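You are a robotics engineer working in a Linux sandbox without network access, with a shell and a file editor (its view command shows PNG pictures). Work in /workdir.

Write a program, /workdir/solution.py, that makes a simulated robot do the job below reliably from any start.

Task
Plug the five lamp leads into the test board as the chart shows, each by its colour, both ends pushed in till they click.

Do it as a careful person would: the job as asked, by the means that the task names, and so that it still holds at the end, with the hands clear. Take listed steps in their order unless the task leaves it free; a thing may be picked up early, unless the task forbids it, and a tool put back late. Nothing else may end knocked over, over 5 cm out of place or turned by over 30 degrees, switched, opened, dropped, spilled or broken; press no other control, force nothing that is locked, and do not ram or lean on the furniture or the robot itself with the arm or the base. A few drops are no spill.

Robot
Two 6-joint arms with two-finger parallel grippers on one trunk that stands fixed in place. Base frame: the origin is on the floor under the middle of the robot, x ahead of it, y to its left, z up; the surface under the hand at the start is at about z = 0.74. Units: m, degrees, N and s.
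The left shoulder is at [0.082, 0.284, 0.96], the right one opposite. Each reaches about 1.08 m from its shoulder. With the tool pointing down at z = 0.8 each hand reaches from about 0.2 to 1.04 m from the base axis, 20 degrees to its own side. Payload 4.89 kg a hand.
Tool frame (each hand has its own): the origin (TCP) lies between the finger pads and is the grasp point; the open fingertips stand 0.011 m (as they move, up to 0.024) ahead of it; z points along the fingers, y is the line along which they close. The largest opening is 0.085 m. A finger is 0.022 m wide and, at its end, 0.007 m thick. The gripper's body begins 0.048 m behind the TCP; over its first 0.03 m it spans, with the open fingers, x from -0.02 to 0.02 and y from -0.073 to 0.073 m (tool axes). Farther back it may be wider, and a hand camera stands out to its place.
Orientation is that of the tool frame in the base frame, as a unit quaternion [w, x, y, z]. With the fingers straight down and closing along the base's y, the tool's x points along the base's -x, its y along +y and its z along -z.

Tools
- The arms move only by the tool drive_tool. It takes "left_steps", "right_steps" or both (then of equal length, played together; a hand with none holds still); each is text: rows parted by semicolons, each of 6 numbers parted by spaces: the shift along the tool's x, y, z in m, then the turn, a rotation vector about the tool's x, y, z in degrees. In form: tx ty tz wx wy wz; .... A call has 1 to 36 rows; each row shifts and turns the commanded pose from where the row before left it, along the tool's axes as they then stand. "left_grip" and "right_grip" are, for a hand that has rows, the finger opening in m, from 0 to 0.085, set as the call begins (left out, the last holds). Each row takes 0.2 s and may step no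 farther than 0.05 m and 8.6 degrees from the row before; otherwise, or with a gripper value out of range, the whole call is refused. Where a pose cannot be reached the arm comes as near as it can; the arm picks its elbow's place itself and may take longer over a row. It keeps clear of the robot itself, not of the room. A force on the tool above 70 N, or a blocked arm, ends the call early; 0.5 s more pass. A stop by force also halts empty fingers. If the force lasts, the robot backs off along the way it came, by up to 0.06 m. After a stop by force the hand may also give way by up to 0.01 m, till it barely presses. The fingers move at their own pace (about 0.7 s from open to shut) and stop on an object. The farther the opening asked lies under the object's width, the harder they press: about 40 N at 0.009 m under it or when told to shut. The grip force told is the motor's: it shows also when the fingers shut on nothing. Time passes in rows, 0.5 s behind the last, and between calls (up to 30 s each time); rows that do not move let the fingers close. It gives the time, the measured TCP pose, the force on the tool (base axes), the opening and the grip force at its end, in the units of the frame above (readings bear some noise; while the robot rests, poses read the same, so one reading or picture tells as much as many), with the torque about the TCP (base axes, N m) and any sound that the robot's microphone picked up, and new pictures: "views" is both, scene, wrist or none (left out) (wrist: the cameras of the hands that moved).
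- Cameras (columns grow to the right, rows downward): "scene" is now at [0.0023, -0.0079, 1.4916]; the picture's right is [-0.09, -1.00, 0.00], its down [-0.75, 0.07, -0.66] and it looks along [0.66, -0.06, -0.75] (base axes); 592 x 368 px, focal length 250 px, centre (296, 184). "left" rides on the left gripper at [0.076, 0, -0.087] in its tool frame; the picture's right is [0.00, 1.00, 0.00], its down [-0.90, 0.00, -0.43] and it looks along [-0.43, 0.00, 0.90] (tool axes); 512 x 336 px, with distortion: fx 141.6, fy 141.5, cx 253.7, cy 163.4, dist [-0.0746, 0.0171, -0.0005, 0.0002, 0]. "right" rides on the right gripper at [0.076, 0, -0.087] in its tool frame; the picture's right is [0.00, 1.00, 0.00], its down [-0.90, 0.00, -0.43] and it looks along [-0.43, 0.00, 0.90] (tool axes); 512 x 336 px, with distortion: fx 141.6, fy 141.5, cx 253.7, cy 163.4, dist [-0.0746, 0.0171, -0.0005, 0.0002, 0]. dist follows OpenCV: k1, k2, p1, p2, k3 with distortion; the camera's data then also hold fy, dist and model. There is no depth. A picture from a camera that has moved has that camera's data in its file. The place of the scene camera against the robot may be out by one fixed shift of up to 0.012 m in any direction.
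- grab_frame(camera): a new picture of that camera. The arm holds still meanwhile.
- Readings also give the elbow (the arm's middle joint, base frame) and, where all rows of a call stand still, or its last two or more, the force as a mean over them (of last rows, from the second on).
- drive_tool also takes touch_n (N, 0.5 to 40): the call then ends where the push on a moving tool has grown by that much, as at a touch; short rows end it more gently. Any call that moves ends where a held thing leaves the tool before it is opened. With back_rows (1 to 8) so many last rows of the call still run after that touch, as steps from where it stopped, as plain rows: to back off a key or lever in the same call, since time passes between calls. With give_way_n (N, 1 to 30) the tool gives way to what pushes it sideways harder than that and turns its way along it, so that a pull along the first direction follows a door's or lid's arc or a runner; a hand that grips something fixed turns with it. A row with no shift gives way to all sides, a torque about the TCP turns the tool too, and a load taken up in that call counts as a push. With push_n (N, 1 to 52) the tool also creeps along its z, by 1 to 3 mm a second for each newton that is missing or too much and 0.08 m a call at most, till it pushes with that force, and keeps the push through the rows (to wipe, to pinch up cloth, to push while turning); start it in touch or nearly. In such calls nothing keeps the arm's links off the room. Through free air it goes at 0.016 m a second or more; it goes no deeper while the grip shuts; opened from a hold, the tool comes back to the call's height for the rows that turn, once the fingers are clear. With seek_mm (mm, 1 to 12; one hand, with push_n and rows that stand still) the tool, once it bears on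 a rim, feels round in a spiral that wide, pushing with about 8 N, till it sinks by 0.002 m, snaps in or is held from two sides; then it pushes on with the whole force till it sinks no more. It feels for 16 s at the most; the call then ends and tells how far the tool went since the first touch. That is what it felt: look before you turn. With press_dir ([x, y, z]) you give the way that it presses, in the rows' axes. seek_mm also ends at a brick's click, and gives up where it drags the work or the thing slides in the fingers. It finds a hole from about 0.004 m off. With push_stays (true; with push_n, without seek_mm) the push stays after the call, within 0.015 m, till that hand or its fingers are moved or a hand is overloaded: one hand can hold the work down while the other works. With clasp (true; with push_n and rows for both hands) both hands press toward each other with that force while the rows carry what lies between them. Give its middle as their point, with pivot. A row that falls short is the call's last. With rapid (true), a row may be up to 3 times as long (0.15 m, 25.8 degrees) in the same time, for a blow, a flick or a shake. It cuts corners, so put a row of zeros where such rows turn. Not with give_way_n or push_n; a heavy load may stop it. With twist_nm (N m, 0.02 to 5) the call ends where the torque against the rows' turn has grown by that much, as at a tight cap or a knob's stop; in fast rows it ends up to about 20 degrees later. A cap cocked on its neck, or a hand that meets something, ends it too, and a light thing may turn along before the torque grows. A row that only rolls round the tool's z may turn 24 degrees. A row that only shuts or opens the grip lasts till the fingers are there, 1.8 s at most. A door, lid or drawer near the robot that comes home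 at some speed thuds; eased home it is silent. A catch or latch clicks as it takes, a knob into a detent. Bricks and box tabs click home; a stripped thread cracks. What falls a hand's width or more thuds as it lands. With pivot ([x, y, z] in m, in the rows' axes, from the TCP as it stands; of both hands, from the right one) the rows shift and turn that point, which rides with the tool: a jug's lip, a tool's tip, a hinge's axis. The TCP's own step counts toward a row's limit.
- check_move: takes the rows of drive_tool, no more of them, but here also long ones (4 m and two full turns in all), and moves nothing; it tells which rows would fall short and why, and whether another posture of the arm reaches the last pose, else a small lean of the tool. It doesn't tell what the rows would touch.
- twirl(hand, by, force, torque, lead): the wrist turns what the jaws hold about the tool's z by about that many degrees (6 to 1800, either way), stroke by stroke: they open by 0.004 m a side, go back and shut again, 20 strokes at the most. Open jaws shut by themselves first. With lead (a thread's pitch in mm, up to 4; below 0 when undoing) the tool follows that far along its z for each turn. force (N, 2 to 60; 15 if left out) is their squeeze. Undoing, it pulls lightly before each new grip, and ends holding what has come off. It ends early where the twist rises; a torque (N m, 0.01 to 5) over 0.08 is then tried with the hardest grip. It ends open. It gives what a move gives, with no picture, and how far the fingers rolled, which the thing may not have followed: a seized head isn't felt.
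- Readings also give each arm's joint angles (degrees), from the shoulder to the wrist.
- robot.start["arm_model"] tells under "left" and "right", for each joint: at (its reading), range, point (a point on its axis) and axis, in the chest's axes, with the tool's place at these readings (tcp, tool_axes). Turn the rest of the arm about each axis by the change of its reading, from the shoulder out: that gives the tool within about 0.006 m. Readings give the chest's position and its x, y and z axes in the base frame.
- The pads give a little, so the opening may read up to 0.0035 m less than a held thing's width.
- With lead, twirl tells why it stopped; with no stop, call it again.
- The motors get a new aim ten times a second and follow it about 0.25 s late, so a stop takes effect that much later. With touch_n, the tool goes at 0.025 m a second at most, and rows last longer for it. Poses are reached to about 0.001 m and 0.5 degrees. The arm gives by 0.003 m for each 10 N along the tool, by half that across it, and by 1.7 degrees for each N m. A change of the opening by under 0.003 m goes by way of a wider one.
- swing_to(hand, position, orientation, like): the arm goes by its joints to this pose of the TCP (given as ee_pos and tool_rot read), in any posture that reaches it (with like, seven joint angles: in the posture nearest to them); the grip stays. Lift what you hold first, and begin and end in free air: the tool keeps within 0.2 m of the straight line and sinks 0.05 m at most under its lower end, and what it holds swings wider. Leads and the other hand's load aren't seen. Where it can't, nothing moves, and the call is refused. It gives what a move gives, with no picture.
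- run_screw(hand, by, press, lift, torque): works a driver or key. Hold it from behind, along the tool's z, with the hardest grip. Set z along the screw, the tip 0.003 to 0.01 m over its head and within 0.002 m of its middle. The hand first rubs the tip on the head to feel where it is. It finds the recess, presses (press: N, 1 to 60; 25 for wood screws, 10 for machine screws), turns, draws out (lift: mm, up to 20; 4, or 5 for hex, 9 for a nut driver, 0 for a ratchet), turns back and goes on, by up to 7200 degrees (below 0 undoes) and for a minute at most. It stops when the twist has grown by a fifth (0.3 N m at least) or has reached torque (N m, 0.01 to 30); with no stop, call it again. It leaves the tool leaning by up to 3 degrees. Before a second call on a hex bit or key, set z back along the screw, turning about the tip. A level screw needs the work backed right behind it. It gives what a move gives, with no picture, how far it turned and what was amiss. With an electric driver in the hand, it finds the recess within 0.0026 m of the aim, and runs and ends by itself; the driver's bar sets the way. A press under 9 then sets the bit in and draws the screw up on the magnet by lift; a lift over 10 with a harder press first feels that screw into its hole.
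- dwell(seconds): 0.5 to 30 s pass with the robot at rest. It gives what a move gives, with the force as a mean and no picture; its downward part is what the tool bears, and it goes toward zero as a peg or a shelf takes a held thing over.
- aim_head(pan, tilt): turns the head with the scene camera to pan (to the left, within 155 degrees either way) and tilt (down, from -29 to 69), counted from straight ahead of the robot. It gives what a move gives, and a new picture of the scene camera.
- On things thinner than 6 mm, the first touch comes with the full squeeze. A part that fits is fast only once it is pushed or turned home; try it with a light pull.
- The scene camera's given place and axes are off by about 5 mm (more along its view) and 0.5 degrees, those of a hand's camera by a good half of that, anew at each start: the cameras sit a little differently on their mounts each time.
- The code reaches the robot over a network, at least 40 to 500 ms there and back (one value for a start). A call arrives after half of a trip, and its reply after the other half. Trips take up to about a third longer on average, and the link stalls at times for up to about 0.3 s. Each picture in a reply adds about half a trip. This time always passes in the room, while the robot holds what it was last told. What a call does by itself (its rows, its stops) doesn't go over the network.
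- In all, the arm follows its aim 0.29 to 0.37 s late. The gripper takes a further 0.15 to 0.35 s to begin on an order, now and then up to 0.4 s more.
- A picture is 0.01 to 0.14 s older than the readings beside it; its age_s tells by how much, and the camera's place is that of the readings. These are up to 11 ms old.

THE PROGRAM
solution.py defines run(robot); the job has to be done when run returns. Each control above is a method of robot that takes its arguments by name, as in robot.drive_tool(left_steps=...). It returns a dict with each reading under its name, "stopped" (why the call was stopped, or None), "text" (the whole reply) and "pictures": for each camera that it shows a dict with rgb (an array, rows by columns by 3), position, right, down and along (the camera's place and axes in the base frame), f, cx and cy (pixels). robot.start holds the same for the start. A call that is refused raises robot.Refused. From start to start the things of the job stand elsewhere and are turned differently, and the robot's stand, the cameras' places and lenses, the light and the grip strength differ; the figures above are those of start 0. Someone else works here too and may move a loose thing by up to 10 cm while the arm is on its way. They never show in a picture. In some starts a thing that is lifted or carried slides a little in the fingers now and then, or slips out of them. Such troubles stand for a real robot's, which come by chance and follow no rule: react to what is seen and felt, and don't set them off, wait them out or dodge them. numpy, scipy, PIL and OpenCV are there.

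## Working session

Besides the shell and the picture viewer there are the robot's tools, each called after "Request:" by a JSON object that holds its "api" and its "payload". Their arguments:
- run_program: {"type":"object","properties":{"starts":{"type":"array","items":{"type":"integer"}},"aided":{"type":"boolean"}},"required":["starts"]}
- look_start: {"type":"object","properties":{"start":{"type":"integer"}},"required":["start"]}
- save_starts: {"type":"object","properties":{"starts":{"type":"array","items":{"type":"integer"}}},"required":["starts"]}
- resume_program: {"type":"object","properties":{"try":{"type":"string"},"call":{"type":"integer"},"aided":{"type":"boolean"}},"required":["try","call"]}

Start 0 reads:
t: 0.0
left_ee_pos: [0.626, 0.3741, 1.08]
left_tool_rot: [0.0, 0.0, 1.0, 0.0]
left_force: [0.6, 0.4, 0.7]
left_ft_torque: [0.02, 0.0, 0.0]
left_finger_gap: 0.0853
left_grip_force: 0.1
left_joint angles: [-9.0, 8.7, 0.0, 89.9, 98.6, 90.0, -9.0]
left_elbow: [0.1246, 0.4255, 1.3774]
right_ee_pos: [0.54, -0.1502, 1.0698]
right_tool_rot: [0.0, 0.0, 1.0, 0.0]
right_force: [0.0, -0.2, -0.6]
right_ft_torque: [-0.05, 0.01, 0.01]
right_finger_gap: 0.0852
right_grip_force: 0.1
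right_joint angles: [15.2, 6.5, 0.0, 93.8, 100.4, 90.0, 15.3]
right_elbow: [0.1055, -0.4015, 1.3814]
chest position: [-0.0001, 0.0001, 0.96]
chest axes: [[1.0, -0.0002, 0.0], [0.0002, 1.0, 0.0], [0.0, 0.0, 1.0]]
head pan, tilt: [-5.1, 48.8]
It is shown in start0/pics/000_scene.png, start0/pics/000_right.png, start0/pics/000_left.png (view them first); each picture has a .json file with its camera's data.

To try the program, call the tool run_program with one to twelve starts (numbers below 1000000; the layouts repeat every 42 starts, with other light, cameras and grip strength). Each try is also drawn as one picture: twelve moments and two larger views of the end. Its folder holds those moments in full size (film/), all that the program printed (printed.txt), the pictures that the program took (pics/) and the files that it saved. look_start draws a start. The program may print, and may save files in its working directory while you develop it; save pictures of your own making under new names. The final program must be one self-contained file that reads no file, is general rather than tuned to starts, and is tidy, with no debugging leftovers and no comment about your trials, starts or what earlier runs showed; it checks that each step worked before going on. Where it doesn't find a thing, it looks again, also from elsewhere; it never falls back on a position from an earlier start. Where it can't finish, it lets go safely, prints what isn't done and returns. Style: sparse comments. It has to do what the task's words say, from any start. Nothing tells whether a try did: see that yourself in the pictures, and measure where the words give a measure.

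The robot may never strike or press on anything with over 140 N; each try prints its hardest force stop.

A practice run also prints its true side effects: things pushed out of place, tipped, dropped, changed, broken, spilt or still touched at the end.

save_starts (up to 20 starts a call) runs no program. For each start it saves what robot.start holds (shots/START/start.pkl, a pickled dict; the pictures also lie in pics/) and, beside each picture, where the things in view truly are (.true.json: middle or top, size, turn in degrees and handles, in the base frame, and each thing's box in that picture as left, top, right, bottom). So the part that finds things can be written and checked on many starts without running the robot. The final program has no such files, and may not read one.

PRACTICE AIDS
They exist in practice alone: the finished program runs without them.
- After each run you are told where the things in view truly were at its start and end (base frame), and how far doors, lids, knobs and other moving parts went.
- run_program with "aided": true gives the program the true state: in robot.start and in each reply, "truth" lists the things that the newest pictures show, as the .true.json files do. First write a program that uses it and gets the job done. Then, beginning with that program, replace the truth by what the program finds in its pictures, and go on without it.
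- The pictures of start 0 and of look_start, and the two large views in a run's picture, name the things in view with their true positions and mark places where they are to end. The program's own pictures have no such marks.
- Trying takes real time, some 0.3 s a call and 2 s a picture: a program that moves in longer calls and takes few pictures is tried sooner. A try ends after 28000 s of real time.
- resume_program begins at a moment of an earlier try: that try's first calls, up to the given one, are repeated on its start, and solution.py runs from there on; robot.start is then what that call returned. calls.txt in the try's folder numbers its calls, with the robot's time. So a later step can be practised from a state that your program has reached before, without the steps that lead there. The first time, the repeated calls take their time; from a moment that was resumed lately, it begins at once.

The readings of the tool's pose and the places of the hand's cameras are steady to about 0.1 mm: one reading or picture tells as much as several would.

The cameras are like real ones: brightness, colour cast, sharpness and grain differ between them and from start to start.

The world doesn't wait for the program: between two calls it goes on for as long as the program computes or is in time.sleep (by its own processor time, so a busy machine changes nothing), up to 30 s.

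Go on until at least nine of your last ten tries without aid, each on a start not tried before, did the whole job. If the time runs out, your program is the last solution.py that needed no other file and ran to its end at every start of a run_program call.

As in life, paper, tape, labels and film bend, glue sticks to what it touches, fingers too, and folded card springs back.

```bash
cd /workdir; ls -laR . | head -50; cat start0/pics/*.json; nproc; free -g; python3 -c "import cv2, scipy, numpy; print(cv2.__version__, scipy.__version__, numpy.__version__)"; pip list 2>/dev/null
```

```text
.:
total 16
drwxr-xr-x  4 agent agent 4096 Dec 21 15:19 .
drwxr-xr-x 22 root  root  4096 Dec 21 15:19 ..
drwxr-xr-x  2 agent agent 4096 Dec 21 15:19 pics
drwxr-xr-x  3 agent agent 4096 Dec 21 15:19 start0

./pics:
total 8
drwxr-xr-x 2 agent agent 4096 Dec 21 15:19 .
drwxr-xr-x 4 agent agent 4096 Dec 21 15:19 ..

./start0:
total 12
drwxr-xr-x 3 agent agent 4096 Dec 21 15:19 .
drwxr-xr-x 4 agent agent 4096 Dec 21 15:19 ..
drwxr-xr-x 2 agent agent 4096 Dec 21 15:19 pics

./start0/pics:
total 828
drwxr-xr-x 2 agent agent   4096 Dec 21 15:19 .
drwxr-xr-x 3 agent agent   4096 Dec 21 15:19 ..
-rw-r--r-- 1 agent agent    276 Jan  1  1970 000_left.json
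-rw-r--r-- 1 agent agent 251860 Jan  1  1970 000_left.png
-rw-r--r-- 1 agent agent    275 Jan  1  1970 000_right.json
-rw-r--r-- 1 agent agent 253082 Jan  1  1970 000_right.png
-rw-r--r-- 1 agent agent    198 Jan  1  1970 000_scene.json
-rw-r--r-- 1 agent agent 316057 Jan  1  1970 000_scene.png
{"position": [0.5491, 0.3732, 1.1664], "right": [0.0005, 1.0, -0.0006], "down": [0.9027, -0.0003, 0.4304], "along": [0.4304, -0.0008, -0.9027], "f": 141.6, "cx": 253.7, "cy": 163.4, "fy": 141.5, "dist": [-0.0746, 0.0171, -0.0005, 0.0002, 0], "model": "radial", "age_s": 0.041}{"position": [0.4647, -0.1505, 1.1554], "right": [0.0011, 1.0, 0.0009], "down": [0.9024, -0.0013, 0.4307], "along": [0.4307, 0.0003, -0.9024], "f": 141.6, "cx": 253.7, "cy": 163.4, "fy": 141.5, "dist": [-0.0746, 0.0171, -0.0005, 0.0002, 0], "model": "radial", "age_s": 0.021}{"position": [0.0023, -0.0079, 1.4916], "right": [-0.0897, -0.996, 0.0], "down": [-0.7499, 0.0675, -0.6581], "along": [0.6555, -0.059, -0.7529], "f": 249.7, "cx": 296.0, "cy": 184.0, "age_s": 0.021}2
               total        used        free      shared  buff/cache   available
Mem:               3           0           3           0           0           3
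Swap:              0           0           0
4.12.0 1.16.1 2.3.5
```

View /workdir/start0/pics/000_scene.png

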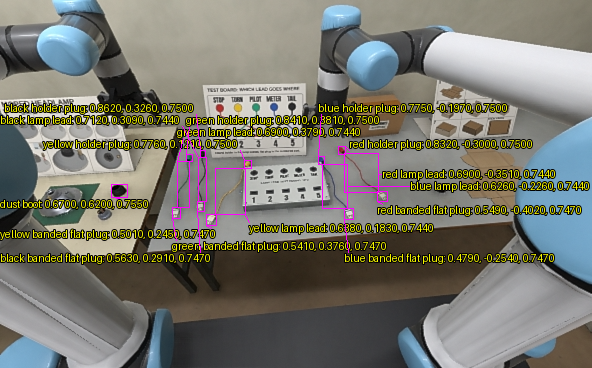

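View /workdir/start0/pics/000_right.png

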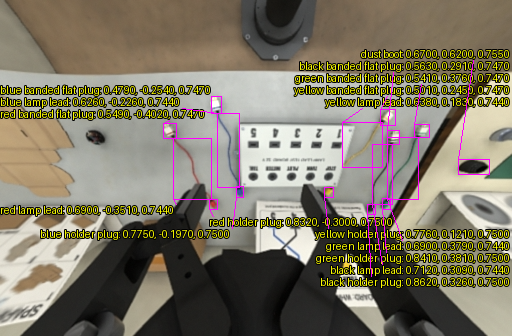

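View /workdir/start0/pics/000_left.png

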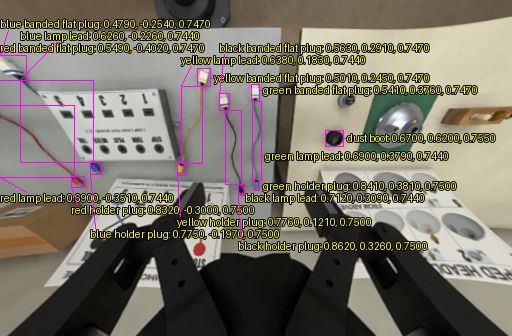

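Request:
{"api": "save_starts", "payload": {"starts": [0,1,2,3,4,5,6,7,8,9,10,11,12,13,14,15,16,17,18,19]}}

```text
shots/0: start.pkl, pics/000_scene.true.json, pics/000_right.true.json, pics/000_left.true.json
shots/1: start.pkl, pics/000_scene.true.json, pics/000_right.true.json, pics/000_left.true.json
shots/2: start.pkl, pics/000_scene.true.json, pics/000_right.true.json, pics/000_left.true.json
shots/3: start.pkl, pics/000_scene.true.json, pics/000_right.true.json, pics/000_left.true.json
shots/4: start.pkl, pics/000_scene.true.json, pics/000_right.true.json, pics/000_left.true.json
shots/5: start.pkl, pics/000_scene.true.json, pics/000_right.true.json, pics/000_left.true.json
shots/6: start.pkl, pics/000_scene.true.json, pics/000_right.true.json, pics/000_left.true.json
shots/7: start.pkl, pics/000_scene.true.json, pics/000_right.true.json, pics/000_left.true.json
shots/8: start.pkl, pics/000_scene.true.json, pics/000_right.true.json, pics/000_left.true.json
shots/9: start.pkl, pics/000_scene.true.json, pics/000_right.true.json, pics/000_left.true.json
shots/10: start.pkl, pics/000_scene.true.json, pics/000_right.true.json, pics/000_left.true.json
shots/11: start.pkl, pics/000_scene.true.json, pics/000_right.true.json, pics/000_left.true.json
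shots/12: start.pkl, pics/000_scene.true.json, pics/000_right.true.json, pics/000_left.true.json
shots/13: start.pkl, pics/000_scene.true.json, pics/000_right.true.json, pics/000_left.true.json
shots/14: start.pkl, pics/000_scene.true.json, pics/000_right.true.json, pics/000_left.true.json
shots/15: start.pkl, pics/000_scene.true.json, pics/000_right.true.json, pics/000_left.true.json
shots/16: start.pkl, pics/000_scene.true.json, pics/000_right.true.json, pics/000_left.true.json
shots/17: start.pkl, pics/000_scene.true.json, pics/000_right.true.json, pics/000_left.true.json
shots/18: start.pkl, pics/000_scene.true.json, pics/000_right.true.json, pics/000_left.true.json
shots/19: start.pkl, pics/000_scene.true.json, pics/000_right.true.json, pics/000_left.true.json
```

Request:
{"api": "look_start", "payload": {"start": 1}}

```text
t: 0.0
left_ee_pos: [0.5662, 0.2512, 1.0432]
left_tool_rot: [0.0, 0.0, 1.0, 0.0]
left_force: [-0.3, 0.5, -0.3]
left_ft_torque: [0.03, 0.0, 0.03]
left_finger_gap: 0.0853
left_grip_force: 0.1
left_joint angles: [3.9, 5.0, 0.0, 99.5, 104.5, 90.0, 3.9]
left_elbow: [0.0966, 0.4134, 1.3825]
right_ee_pos: [0.667, -0.264, 1.0446]
right_tool_rot: [0.0, 0.0, 1.0, 0.0]
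right_force: [-0.6, 0.8, 0.1]
right_ft_torque: [0.03, 0.03, -0.02]
right_finger_gap: 0.0851
right_grip_force: 0.0
right_joint angles: [2.1, 17.6, 0.0, 84.0, 101.6, 90.0, 2.1]
right_elbow: [0.1895, -0.4088, 1.3637]
chest position: [-0.0, 0.0001, 0.9599]
chest axes: [[1.0, -0.0002, 0.0], [0.0002, 1.0, 0.0], [0.0, 0.0, 1.0]]
head pan, tilt: [-6.8, 46.7]
pictures: runs/002_start1/pics/000_scene.png, runs/002_start1/pics/000_right.png, runs/002_start1/pics/000_left.png
```

```bash
cd /workdir; ls shots/0 shots/0/pics; cat shots/0/pics/000_scene.true.json; echo; python3 -c "
import pickle
d=pickle.load(open('shots/0/start.pkl','rb'))
for k,v in d.items():
    if k=='pictures':
        for c,p in v.items(): print(c,{kk:(vv if kk!='rgb' else vv.shape) for kk,vv in p.items()})
    else: print(k,':',v)
"
```

```text
shots/0:
pics
start.pkl

shots/0/pics:
000_left.json
000_left.png
000_left.true.json
000_right.json
000_right.png
000_right.true.json
000_scene.json
000_scene.png
000_scene.true.json
{"time_s": 0.0, "things": [{"name": "red lamp lead", "centre": [0.69, -0.351, 0.744], "corners": [[0.809, -0.309, 0.75], [0.809, -0.309, 0.75], [0.571, -0.394, 0.747], [0.571, -0.394, 0.747]], "top_z": 0.75, "box": [344, 153, 378, 192]}, {"name": "red holder plug", "centre": [0.832, -0.3, 0.75], "size": [0.019, 0.019, 0.036], "yaw": -70.0, "tilt": 90, "foot_top_z": [0.74, 0.759], "box": [338, 146, 345, 154]}, {"name": "red banded flat plug", "centre": [0.549, -0.402, 0.747], "size": [0.022, 0.015, 0.034], "yaw": -70.0, "tilt": 90, "foot_top_z": [0.74, 0.755], "box": [377, 191, 387, 201]}, {"name": "yellow lamp lead", "centre": [0.638, 0.183, 0.744], "corners": [[0.753, 0.131, 0.75], [0.523, 0.235, 0.747], [0.523, 0.235, 0.747], [0.753, 0.131, 0.75]], "top_z": 0.75, "box": [215, 168, 245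, 214]}, {"name": "yellow holder plug", "centre": [0.776, 0.121, 0.75], "size": [0.019, 0.019, 0.036], "yaw": -114.0, "tilt": 90, "foot_top_z": [0.74, 0.759], "box": [244, 160, 251, 168]}, {"name": "yellow banded flat plug", "centre": [0.501, 0.245, 0.747], "size": [0.022, 0.015, 0.034], "yaw": -114.0, "tilt": 90, "foot_top_z": [0.74, 0.755], "box": [206, 214, 216, 225]}, {"name": "green lamp lead", "centre": [0.69, 0.379, 0.744], "corners": [[0.816, 0.381, 0.75], [0.565, 0.377, 0.747], [0.565, 0.377, 0.747], [0.816, 0.381, 0.75]], "top_z": 0.75, "box": [177, 161, 189, 207]}, {"name": "green holder plug", "centre": [0.841, 0.381, 0.75], "size": [0.019, 0.019, 0.036], "yaw": -89.0, "tilt": 90, "foot_top_z": [0.74, 0.759], "box": [186, 154, 192, 161]}, {"name": "green banded flat plug", "centre": [0.541, 0.376, 0.747], "size": [0.022, 0.015, 0.034], "yaw": -89.0, "tilt": 90, "foot_top_z": [0.74, 0.755], "box": [172, 207, 180, 218]}, {"name": "blue lamp lead", "centre": [0.626, -0.226, 0.744], "corners": [[0.75, -0.202, 0.75], [0.75, -0.202, 0.75], [0.503, -0.25, 0.747], [0.503, -0.25, 0.747]], "top_z": 0.75, "box": [322, 164, 347, 208]}, {"name": "blue holder plug", "centre": [0.775, -0.197, 0.75], "size": [0.019, 0.019, 0.036], "yaw": -79.0, "tilt": 90, "foot_top_z": [0.74, 0.759], "box": [318, 156, 324, 164]}, {"name": "blue banded flat plug", "centre": [0.479, -0.254, 0.747], "size": [0.022, 0.015, 0.034], "yaw": -79.0, "tilt": 90, "foot_top_z": [0.74, 0.755], "box": [344, 208, 353, 219]}, {"name": "black lamp lead", "centre": [0.712, 0.309, 0.744], "corners": [[0.837, 0.323, 0.75], [0.837, 0.323, 0.75], [0.587, 0.294, 0.747], [0.587, 0.294, 0.747]], "top_z": 0.75, "box": [198, 157, 206, 201]}, {"name": "black holder plug", "centre": [0.862, 0.326, 0.75], "size": [0.019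, 0.019, 0.036], "yaw": -83.0, "tilt": 90, "foot_top_z": [0.74, 0.759], "box": [200, 150, 205, 157]}, {"name": "black banded flat plug", "centre": [0.563, 0.291, 0.747], "size": [0.022, 0.015, 0.034], "yaw": -83.0, "tilt": 90, "foot_top_z": [0.74, 0.755], "box": [197, 201, 204, 211]}, {"name": "dust boot", "centre": [0.67, 0.62, 0.755], "size": [0.048, 0.048, 0.03], "yaw": -90.0, "tilt": 0, "foot_top_z": [0.74, 0.77], "box": [111, 184, 127, 197]}]}
stopped : None
text : t: 0.0
left_ee_pos: [0.626, 0.3741, 1.08]
left_tool_rot: [0.0, 0.0, 1.0, 0.0]
left_force: [0.6, 0.4, 0.7]
left_ft_torque: [0.02, 0.0, 0.0]
left_finger_gap: 0.0853
left_grip_force: 0.1
left_joint angles: [-9.0, 8.7, 0.0, 89.9, 98.6, 90.0, -9.0]
left_elbow: [0.1246, 0.4255, 1.3774]
right_ee_pos: [0.54, -0.1502, 1.0698]
right_tool_rot: [0.0, 0.0, 1.0, 0.0]
right_force: [0.0, -0.2, -0.6]
right_ft_torque: [-0.05, 0.01, 0.01]
right_finger_gap: 0.0852
right_grip_force: 0.1
right_joint angles: [15.2, 6.5, 0.0, 93.8, 100.4, 90.0, 15.3]
right_elbow: [0.1055, -0.4015, 1.3814]
chest position: [-0.0001, 0.0001, 0.96]
chest axes: [[1.0, -0.0002, 0.0], [0.0002, 1.0, 0.0], [0.0, 0.0, 1.0]]
head pan, tilt: [-5.1, 48.8]
t : 0.0
left_ee_pos : [0.626, 0.3741, 1.08]
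left_tool_rot : [0.0, 0.0, 1.0, 0.0]
left_force : [0.6, 0.4, 0.7]
left_ft_torque : [0.02, 0.0, 0.0]
left_finger_gap : 0.0853
left_grip_force : 0.1
left_joint angles : [-9.0, 8.7, 0.0, 89.9, 98.6, 90.0, -9.0]
left_elbow : [0.1246, 0.4255, 1.3774]
right_ee_pos : [0.54, -0.1502, 1.0698]
right_tool_rot : [0.0, 0.0, 1.0, 0.0]
right_force : [0.0, -0.2, -0.6]
right_ft_torque : [-0.05, 0.01, 0.01]
right_finger_gap : 0.0852
right_grip_force : 0.1
right_joint angles : [15.2, 6.5, 0.0, 93.8, 100.4, 90.0, 15.3]
right_elbow : [0.1055, -0.4015, 1.3814]
chest position : [-0.0001, 0.0001, 0.96]
chest axes : [[1.0, -0.0002, 0.0], [0.0002, 1.0, 0.0], [0.0, 0.0, 1.0]]
head pan, tilt : [-5.1, 48.8]
scene {'position': array([ 0.0023, -0.0079,  1.4916]), 'right': array([-0.0897, -0.996 ,  0.    ]), 'down': array([-0.7499,  0.0675, -0.6581]), 'along': array([ 0.6555, -0.059 , -0.7529]), 'f': 249.7, 'cx': 296.0, 'cy': 184.0, 'age_s': 0.021, 'rgb': (368, 592, 3)}
right {'position': array([ 0.4647, -0.1505,  1.1554]), 'right': array([1.1e-03, 1.0e+00, 9.0e-04]), 'down': array([ 0.9024, -0.0013,  0.4307]), 'along': array([ 4.307e-01,  3.000e-04, -9.024e-01]), 'f': 141.6, 'cx': 253.7, 'cy': 163.4, 'fy': 141.5, 'dist': array([-0.0746,  0.0171, -0.0005,  0.0002,  0.    ]), 'model': 'radial', 'age_s': 0.021, 'rgb': (336, 512, 3)}
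left {'position': array([0.5491, 0.3732, 1.1664]), 'right': array([ 5.e-04,  1.e+00, -6.e-04]), 'down': array([ 9.027e-01, -3.000e-04,  4.304e-01]), 'along': array([ 4.304e-01, -8.000e-04, -9.027e-01]), 'f': 141.6, 'cx': 253.7, 'cy': 163.4, 'fy': 141.5, 'dist': array([-0.0746,  0.0171, -0.0005,  0.0002,  0.    ]), 'model': 'radial', 'age_s': 0.041, 'rgb': (336, 512, 3)}
arm_model : {'left': {'at': [-9.0, 8.68, 0.0, 89.85, 98.55, 89.98, -9.0], 'range': [[-170.0, 170.0], [-95.0, 112.0], [0.0, 0.0], [2.0, 164.0], [-66.0, 273.0], [-170.0, 170.0], [-175.0, 175.0]], 'point': [[0.06, 0.42, 0.0], [0.0816, 0.2837, 0.0], [0.0816, 0.2837, 0.0], [0.1245, 0.4231, 0.4201], [0.5074, 0.4838, 0.3619], [0.5272, 0.3583, 0.3619], [0.626, 0.3739, 0.262]], 'axis': [[0.0, 0.0, -1.0], [-0.1564, 0.9877, 0.0], [0.0, 0.0, 0.0], [-0.1564, 0.9877, 0.0], [0.1564, -0.9877, 0.0], [0.9877, 0.1564, 0.0002], [-0.0003, 0.0003, 1.0]], 'slides': [False, False, False, False, False, False, False], 'tcp': [0.6261, 0.3739, 0.1199], 'tool_axes': [[-1.0, 0.0, -0.0003], [0.0, 1.0, -0.0003], [0.0003, -0.0003, -1.0]]}, 'right': {'at': [15.25, 6.52, 0.0, 93.81, 100.37, 89.97, 15.28], 'range': [[-170.0, 170.0], [-95.0, 112.0], [0.0, 0.0], [2.0, 164.0], [-66.0, 273.0], [-170.0, 170.0], [-175.0, 175.0]], 'point': [[0.06, -0.42, 0.0], [0.0237, -0.2869, 0.0], [0.0237, -0.2869, 0.0], [0.1047, -0.4006, 0.4222], [0.4768, -0.2991, 0.352], [0.4434, -0.1766, 0.352], [0.5399, -0.1502, 0.252]], 'axis': [[0.0, 0.0, 1.0], [-0.263, 0.9648, 0.0], [0.0, 0.0, 0.0], [-0.263, 0.9648, 0.0], [0.263, -0.9648, 0.0], [-0.9648, -0.263, -0.0008], [0.0006, 0.0008, -1.0]], 'slides': [False, False, False, False, False, False, False], 'tcp': [0.54, -0.1501, 0.11], 'tool_axes': [[-1.0, 0.0005, -0.0006], [0.0005, 1.0, 0.0008], [0.0006, 0.0008, -1.0]]}}
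```

```bash
cd /workdir; mkdir -p dev; cat > dev/mont.py <<'E'
import pickle,sys,cv2,numpy as np
ims=[]
for s in range(int(sys.argv[1]),int(sys.argv[2])):
    d=pickle.load(open(f'shots/{s}/start.pkl','rb'))
    im=d['pictures']['scene']['rgb'][40:290,110:490]
    im=cv2.resize(im,None,fx=2,fy=2,interpolation=cv2.INTER_CUBIC)
    cv2.putText(im,str(s),(5,25),0,1,(255,0,0),2)
    ims.append(im)
rows=[np.hstack(ims[i:i+2]) for i in range(0,len(ims),2)]
cv2.imwrite('dev/m.png',np.vstack(rows)[...,::-1])
E
python3 dev/mont.py 0 6
```

```text
(no output)
```

View /workdir/dev/m.png

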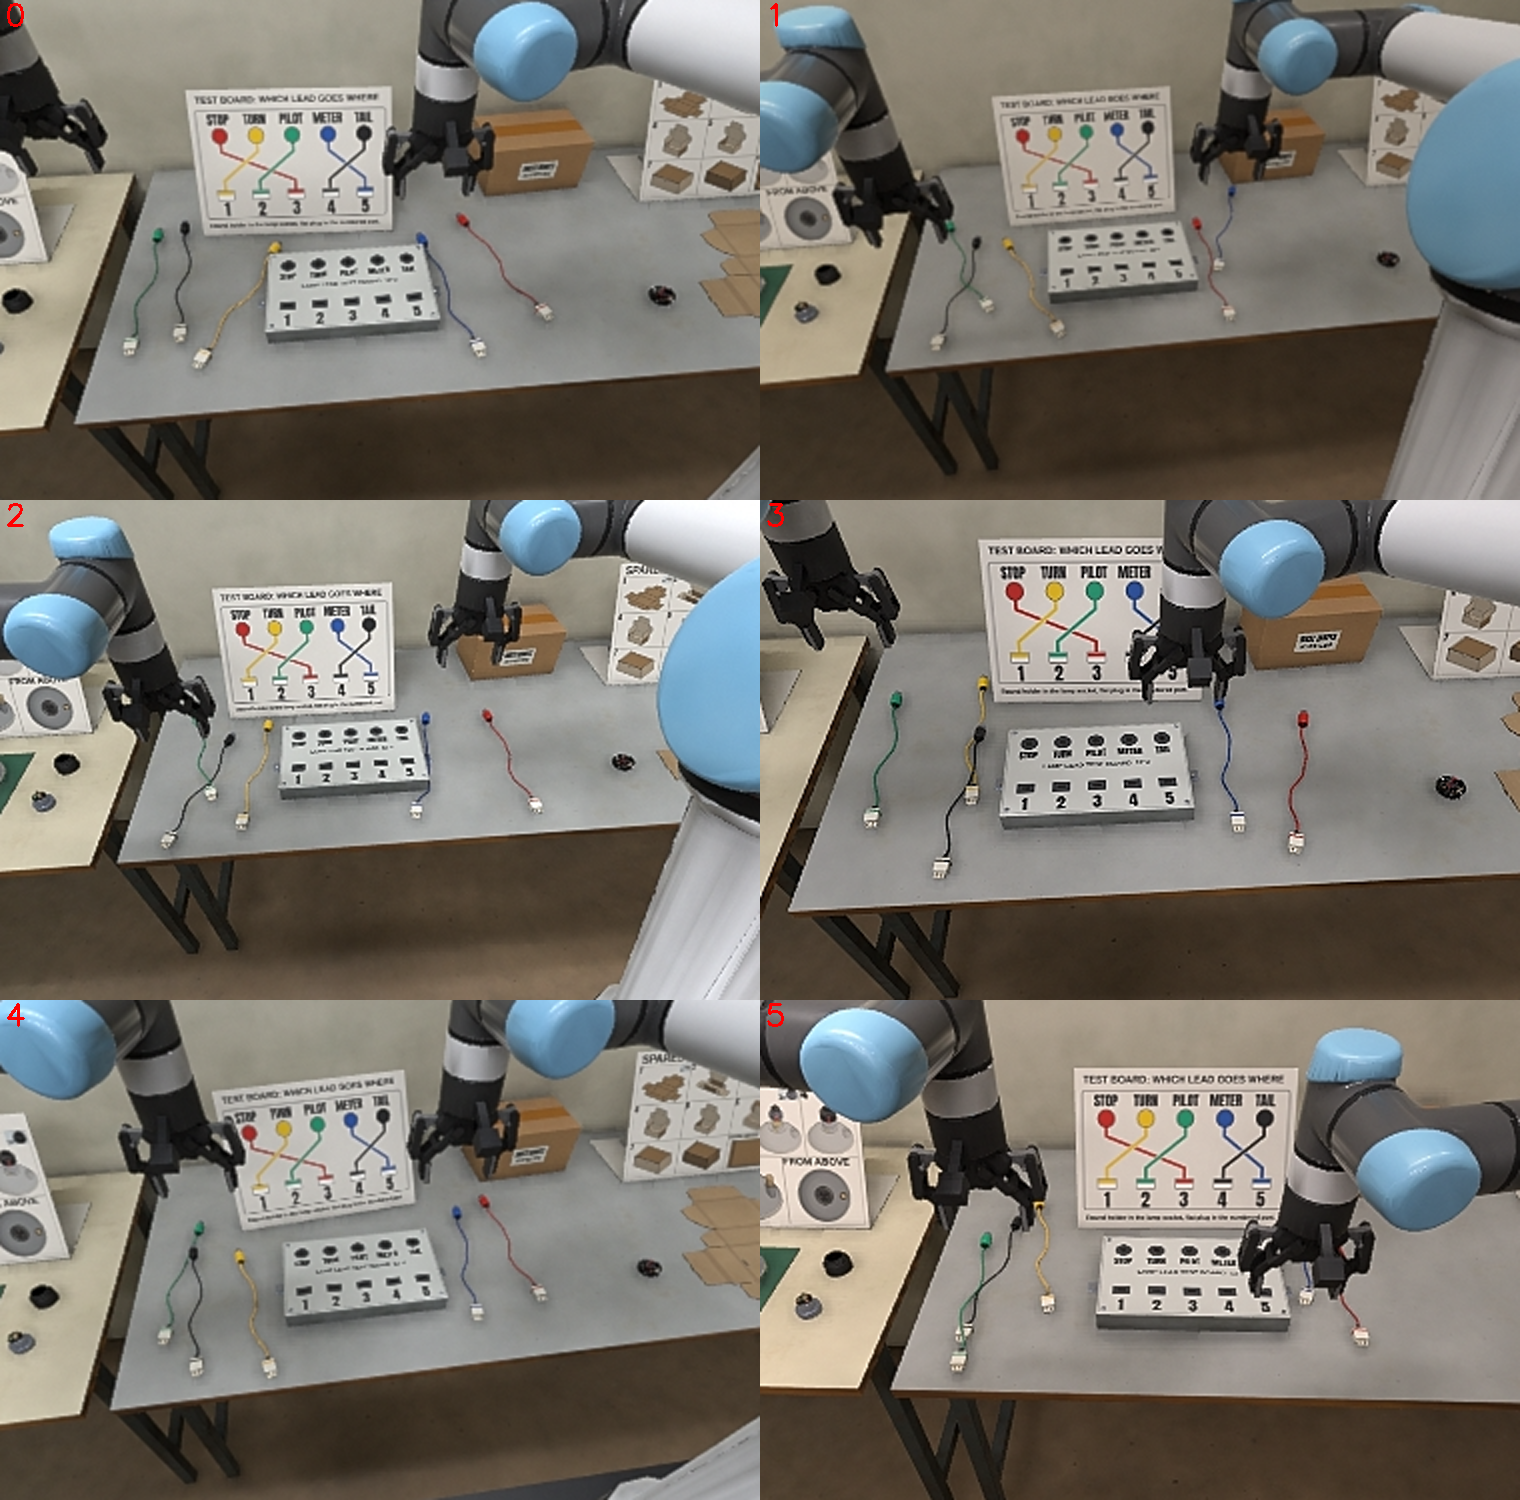

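Request:
{"api": "save_starts", "payload": {"starts": [20,21,22,23,24,25,26,27,28,29,30,31,32,33,34,35,36,37,38,39]}}

```text
shots/20: start.pkl, pics/000_scene.true.json, pics/000_right.true.json, pics/000_left.true.json
shots/21: start.pkl, pics/000_scene.true.json, pics/000_right.true.json, pics/000_left.true.json
shots/22: start.pkl, pics/000_scene.true.json, pics/000_right.true.json, pics/000_left.true.json
shots/23: start.pkl, pics/000_scene.true.json, pics/000_right.true.json, pics/000_left.true.json
shots/24: start.pkl, pics/000_scene.true.json, pics/000_right.true.json, pics/000_left.true.json
shots/25: start.pkl, pics/000_scene.true.json, pics/000_right.true.json, pics/000_left.true.json
shots/26: start.pkl, pics/000_scene.true.json, pics/000_right.true.json, pics/000_left.true.json
shots/27: start.pkl, pics/000_scene.true.json, pics/000_right.true.json, pics/000_left.true.json
shots/28: start.pkl, pics/000_scene.true.json, pics/000_right.true.json, pics/000_left.true.json
shots/29: start.pkl, pics/000_scene.true.json, pics/000_right.true.json, pics/000_left.true.json
shots/30: start.pkl, pics/000_scene.true.json, pics/000_right.true.json, pics/000_left.true.json
shots/31: start.pkl, pics/000_scene.true.json, pics/000_right.true.json, pics/000_left.true.json
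shots/32: start.pkl, pics/000_scene.true.json, pics/000_right.true.json, pics/000_left.true.json
shots/33: start.pkl, pics/000_scene.true.json, pics/000_right.true.json, pics/000_left.true.json
shots/34: start.pkl, pics/000_scene.true.json, pics/000_right.true.json, pics/000_left.true.json
shots/35: start.pkl, pics/000_scene.true.json, pics/000_right.true.json, pics/000_left.true.json
shots/36: start.pkl, pics/000_scene.true.json, pics/000_right.true.json, pics/000_left.true.json
shots/37: start.pkl, pics/000_scene.true.json, pics/000_right.true.json, pics/000_left.true.json
shots/38: start.pkl, pics/000_scene.true.json, pics/000_right.true.json, pics/000_left.true.json
shots/39: start.pkl, pics/000_scene.true.json, pics/000_right.true.json, pics/000_left.true.json
```

Request:
{"api": "save_starts", "payload": {"starts": [40,41,42,43,44,45]}}

```text
shots/40: start.pkl, pics/000_scene.true.json, pics/000_right.true.json, pics/000_left.true.json
shots/41: start.pkl, pics/000_scene.true.json, pics/000_right.true.json, pics/000_left.true.json
shots/42: start.pkl, pics/000_scene.true.json, pics/000_right.true.json, pics/000_left.true.json
shots/43: start.pkl, pics/000_scene.true.json, pics/000_right.true.json, pics/000_left.true.json
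shots/44: start.pkl, pics/000_scene.true.json, pics/000_right.true.json, pics/000_left.true.json
shots/45: start.pkl, pics/000_scene.true.json, pics/000_right.true.json, pics/000_left.true.json
```

```bash
cd /workdir; cat > dev/mont.py <<'E'
import pickle,sys,cv2,numpy as np
ims=[]
for s in range(int(sys.argv[1]),int(sys.argv[2])):
    d=pickle.load(open(f'shots/{s}/start.pkl','rb'))
    im=d['pictures']['scene']['rgb'][60:260,130:440]
    im=cv2.resize(im,None,fx=1.5,fy=1.5,interpolation=cv2.INTER_CUBIC)
    cv2.putText(im,str(s),(5,25),0,1,(255,0,0),2)
    ims.append(im)
rows=[np.hstack(ims[i:i+4]) for i in range(0,len(ims),4)]
cv2.imwrite(sys.argv[3],np.vstack(rows)[...,::-1])
E
python3 dev/mont.py 6 26 dev/m.png; python3 dev/mont.py 26 46 dev/m2.png
```

```text
(no output)
```

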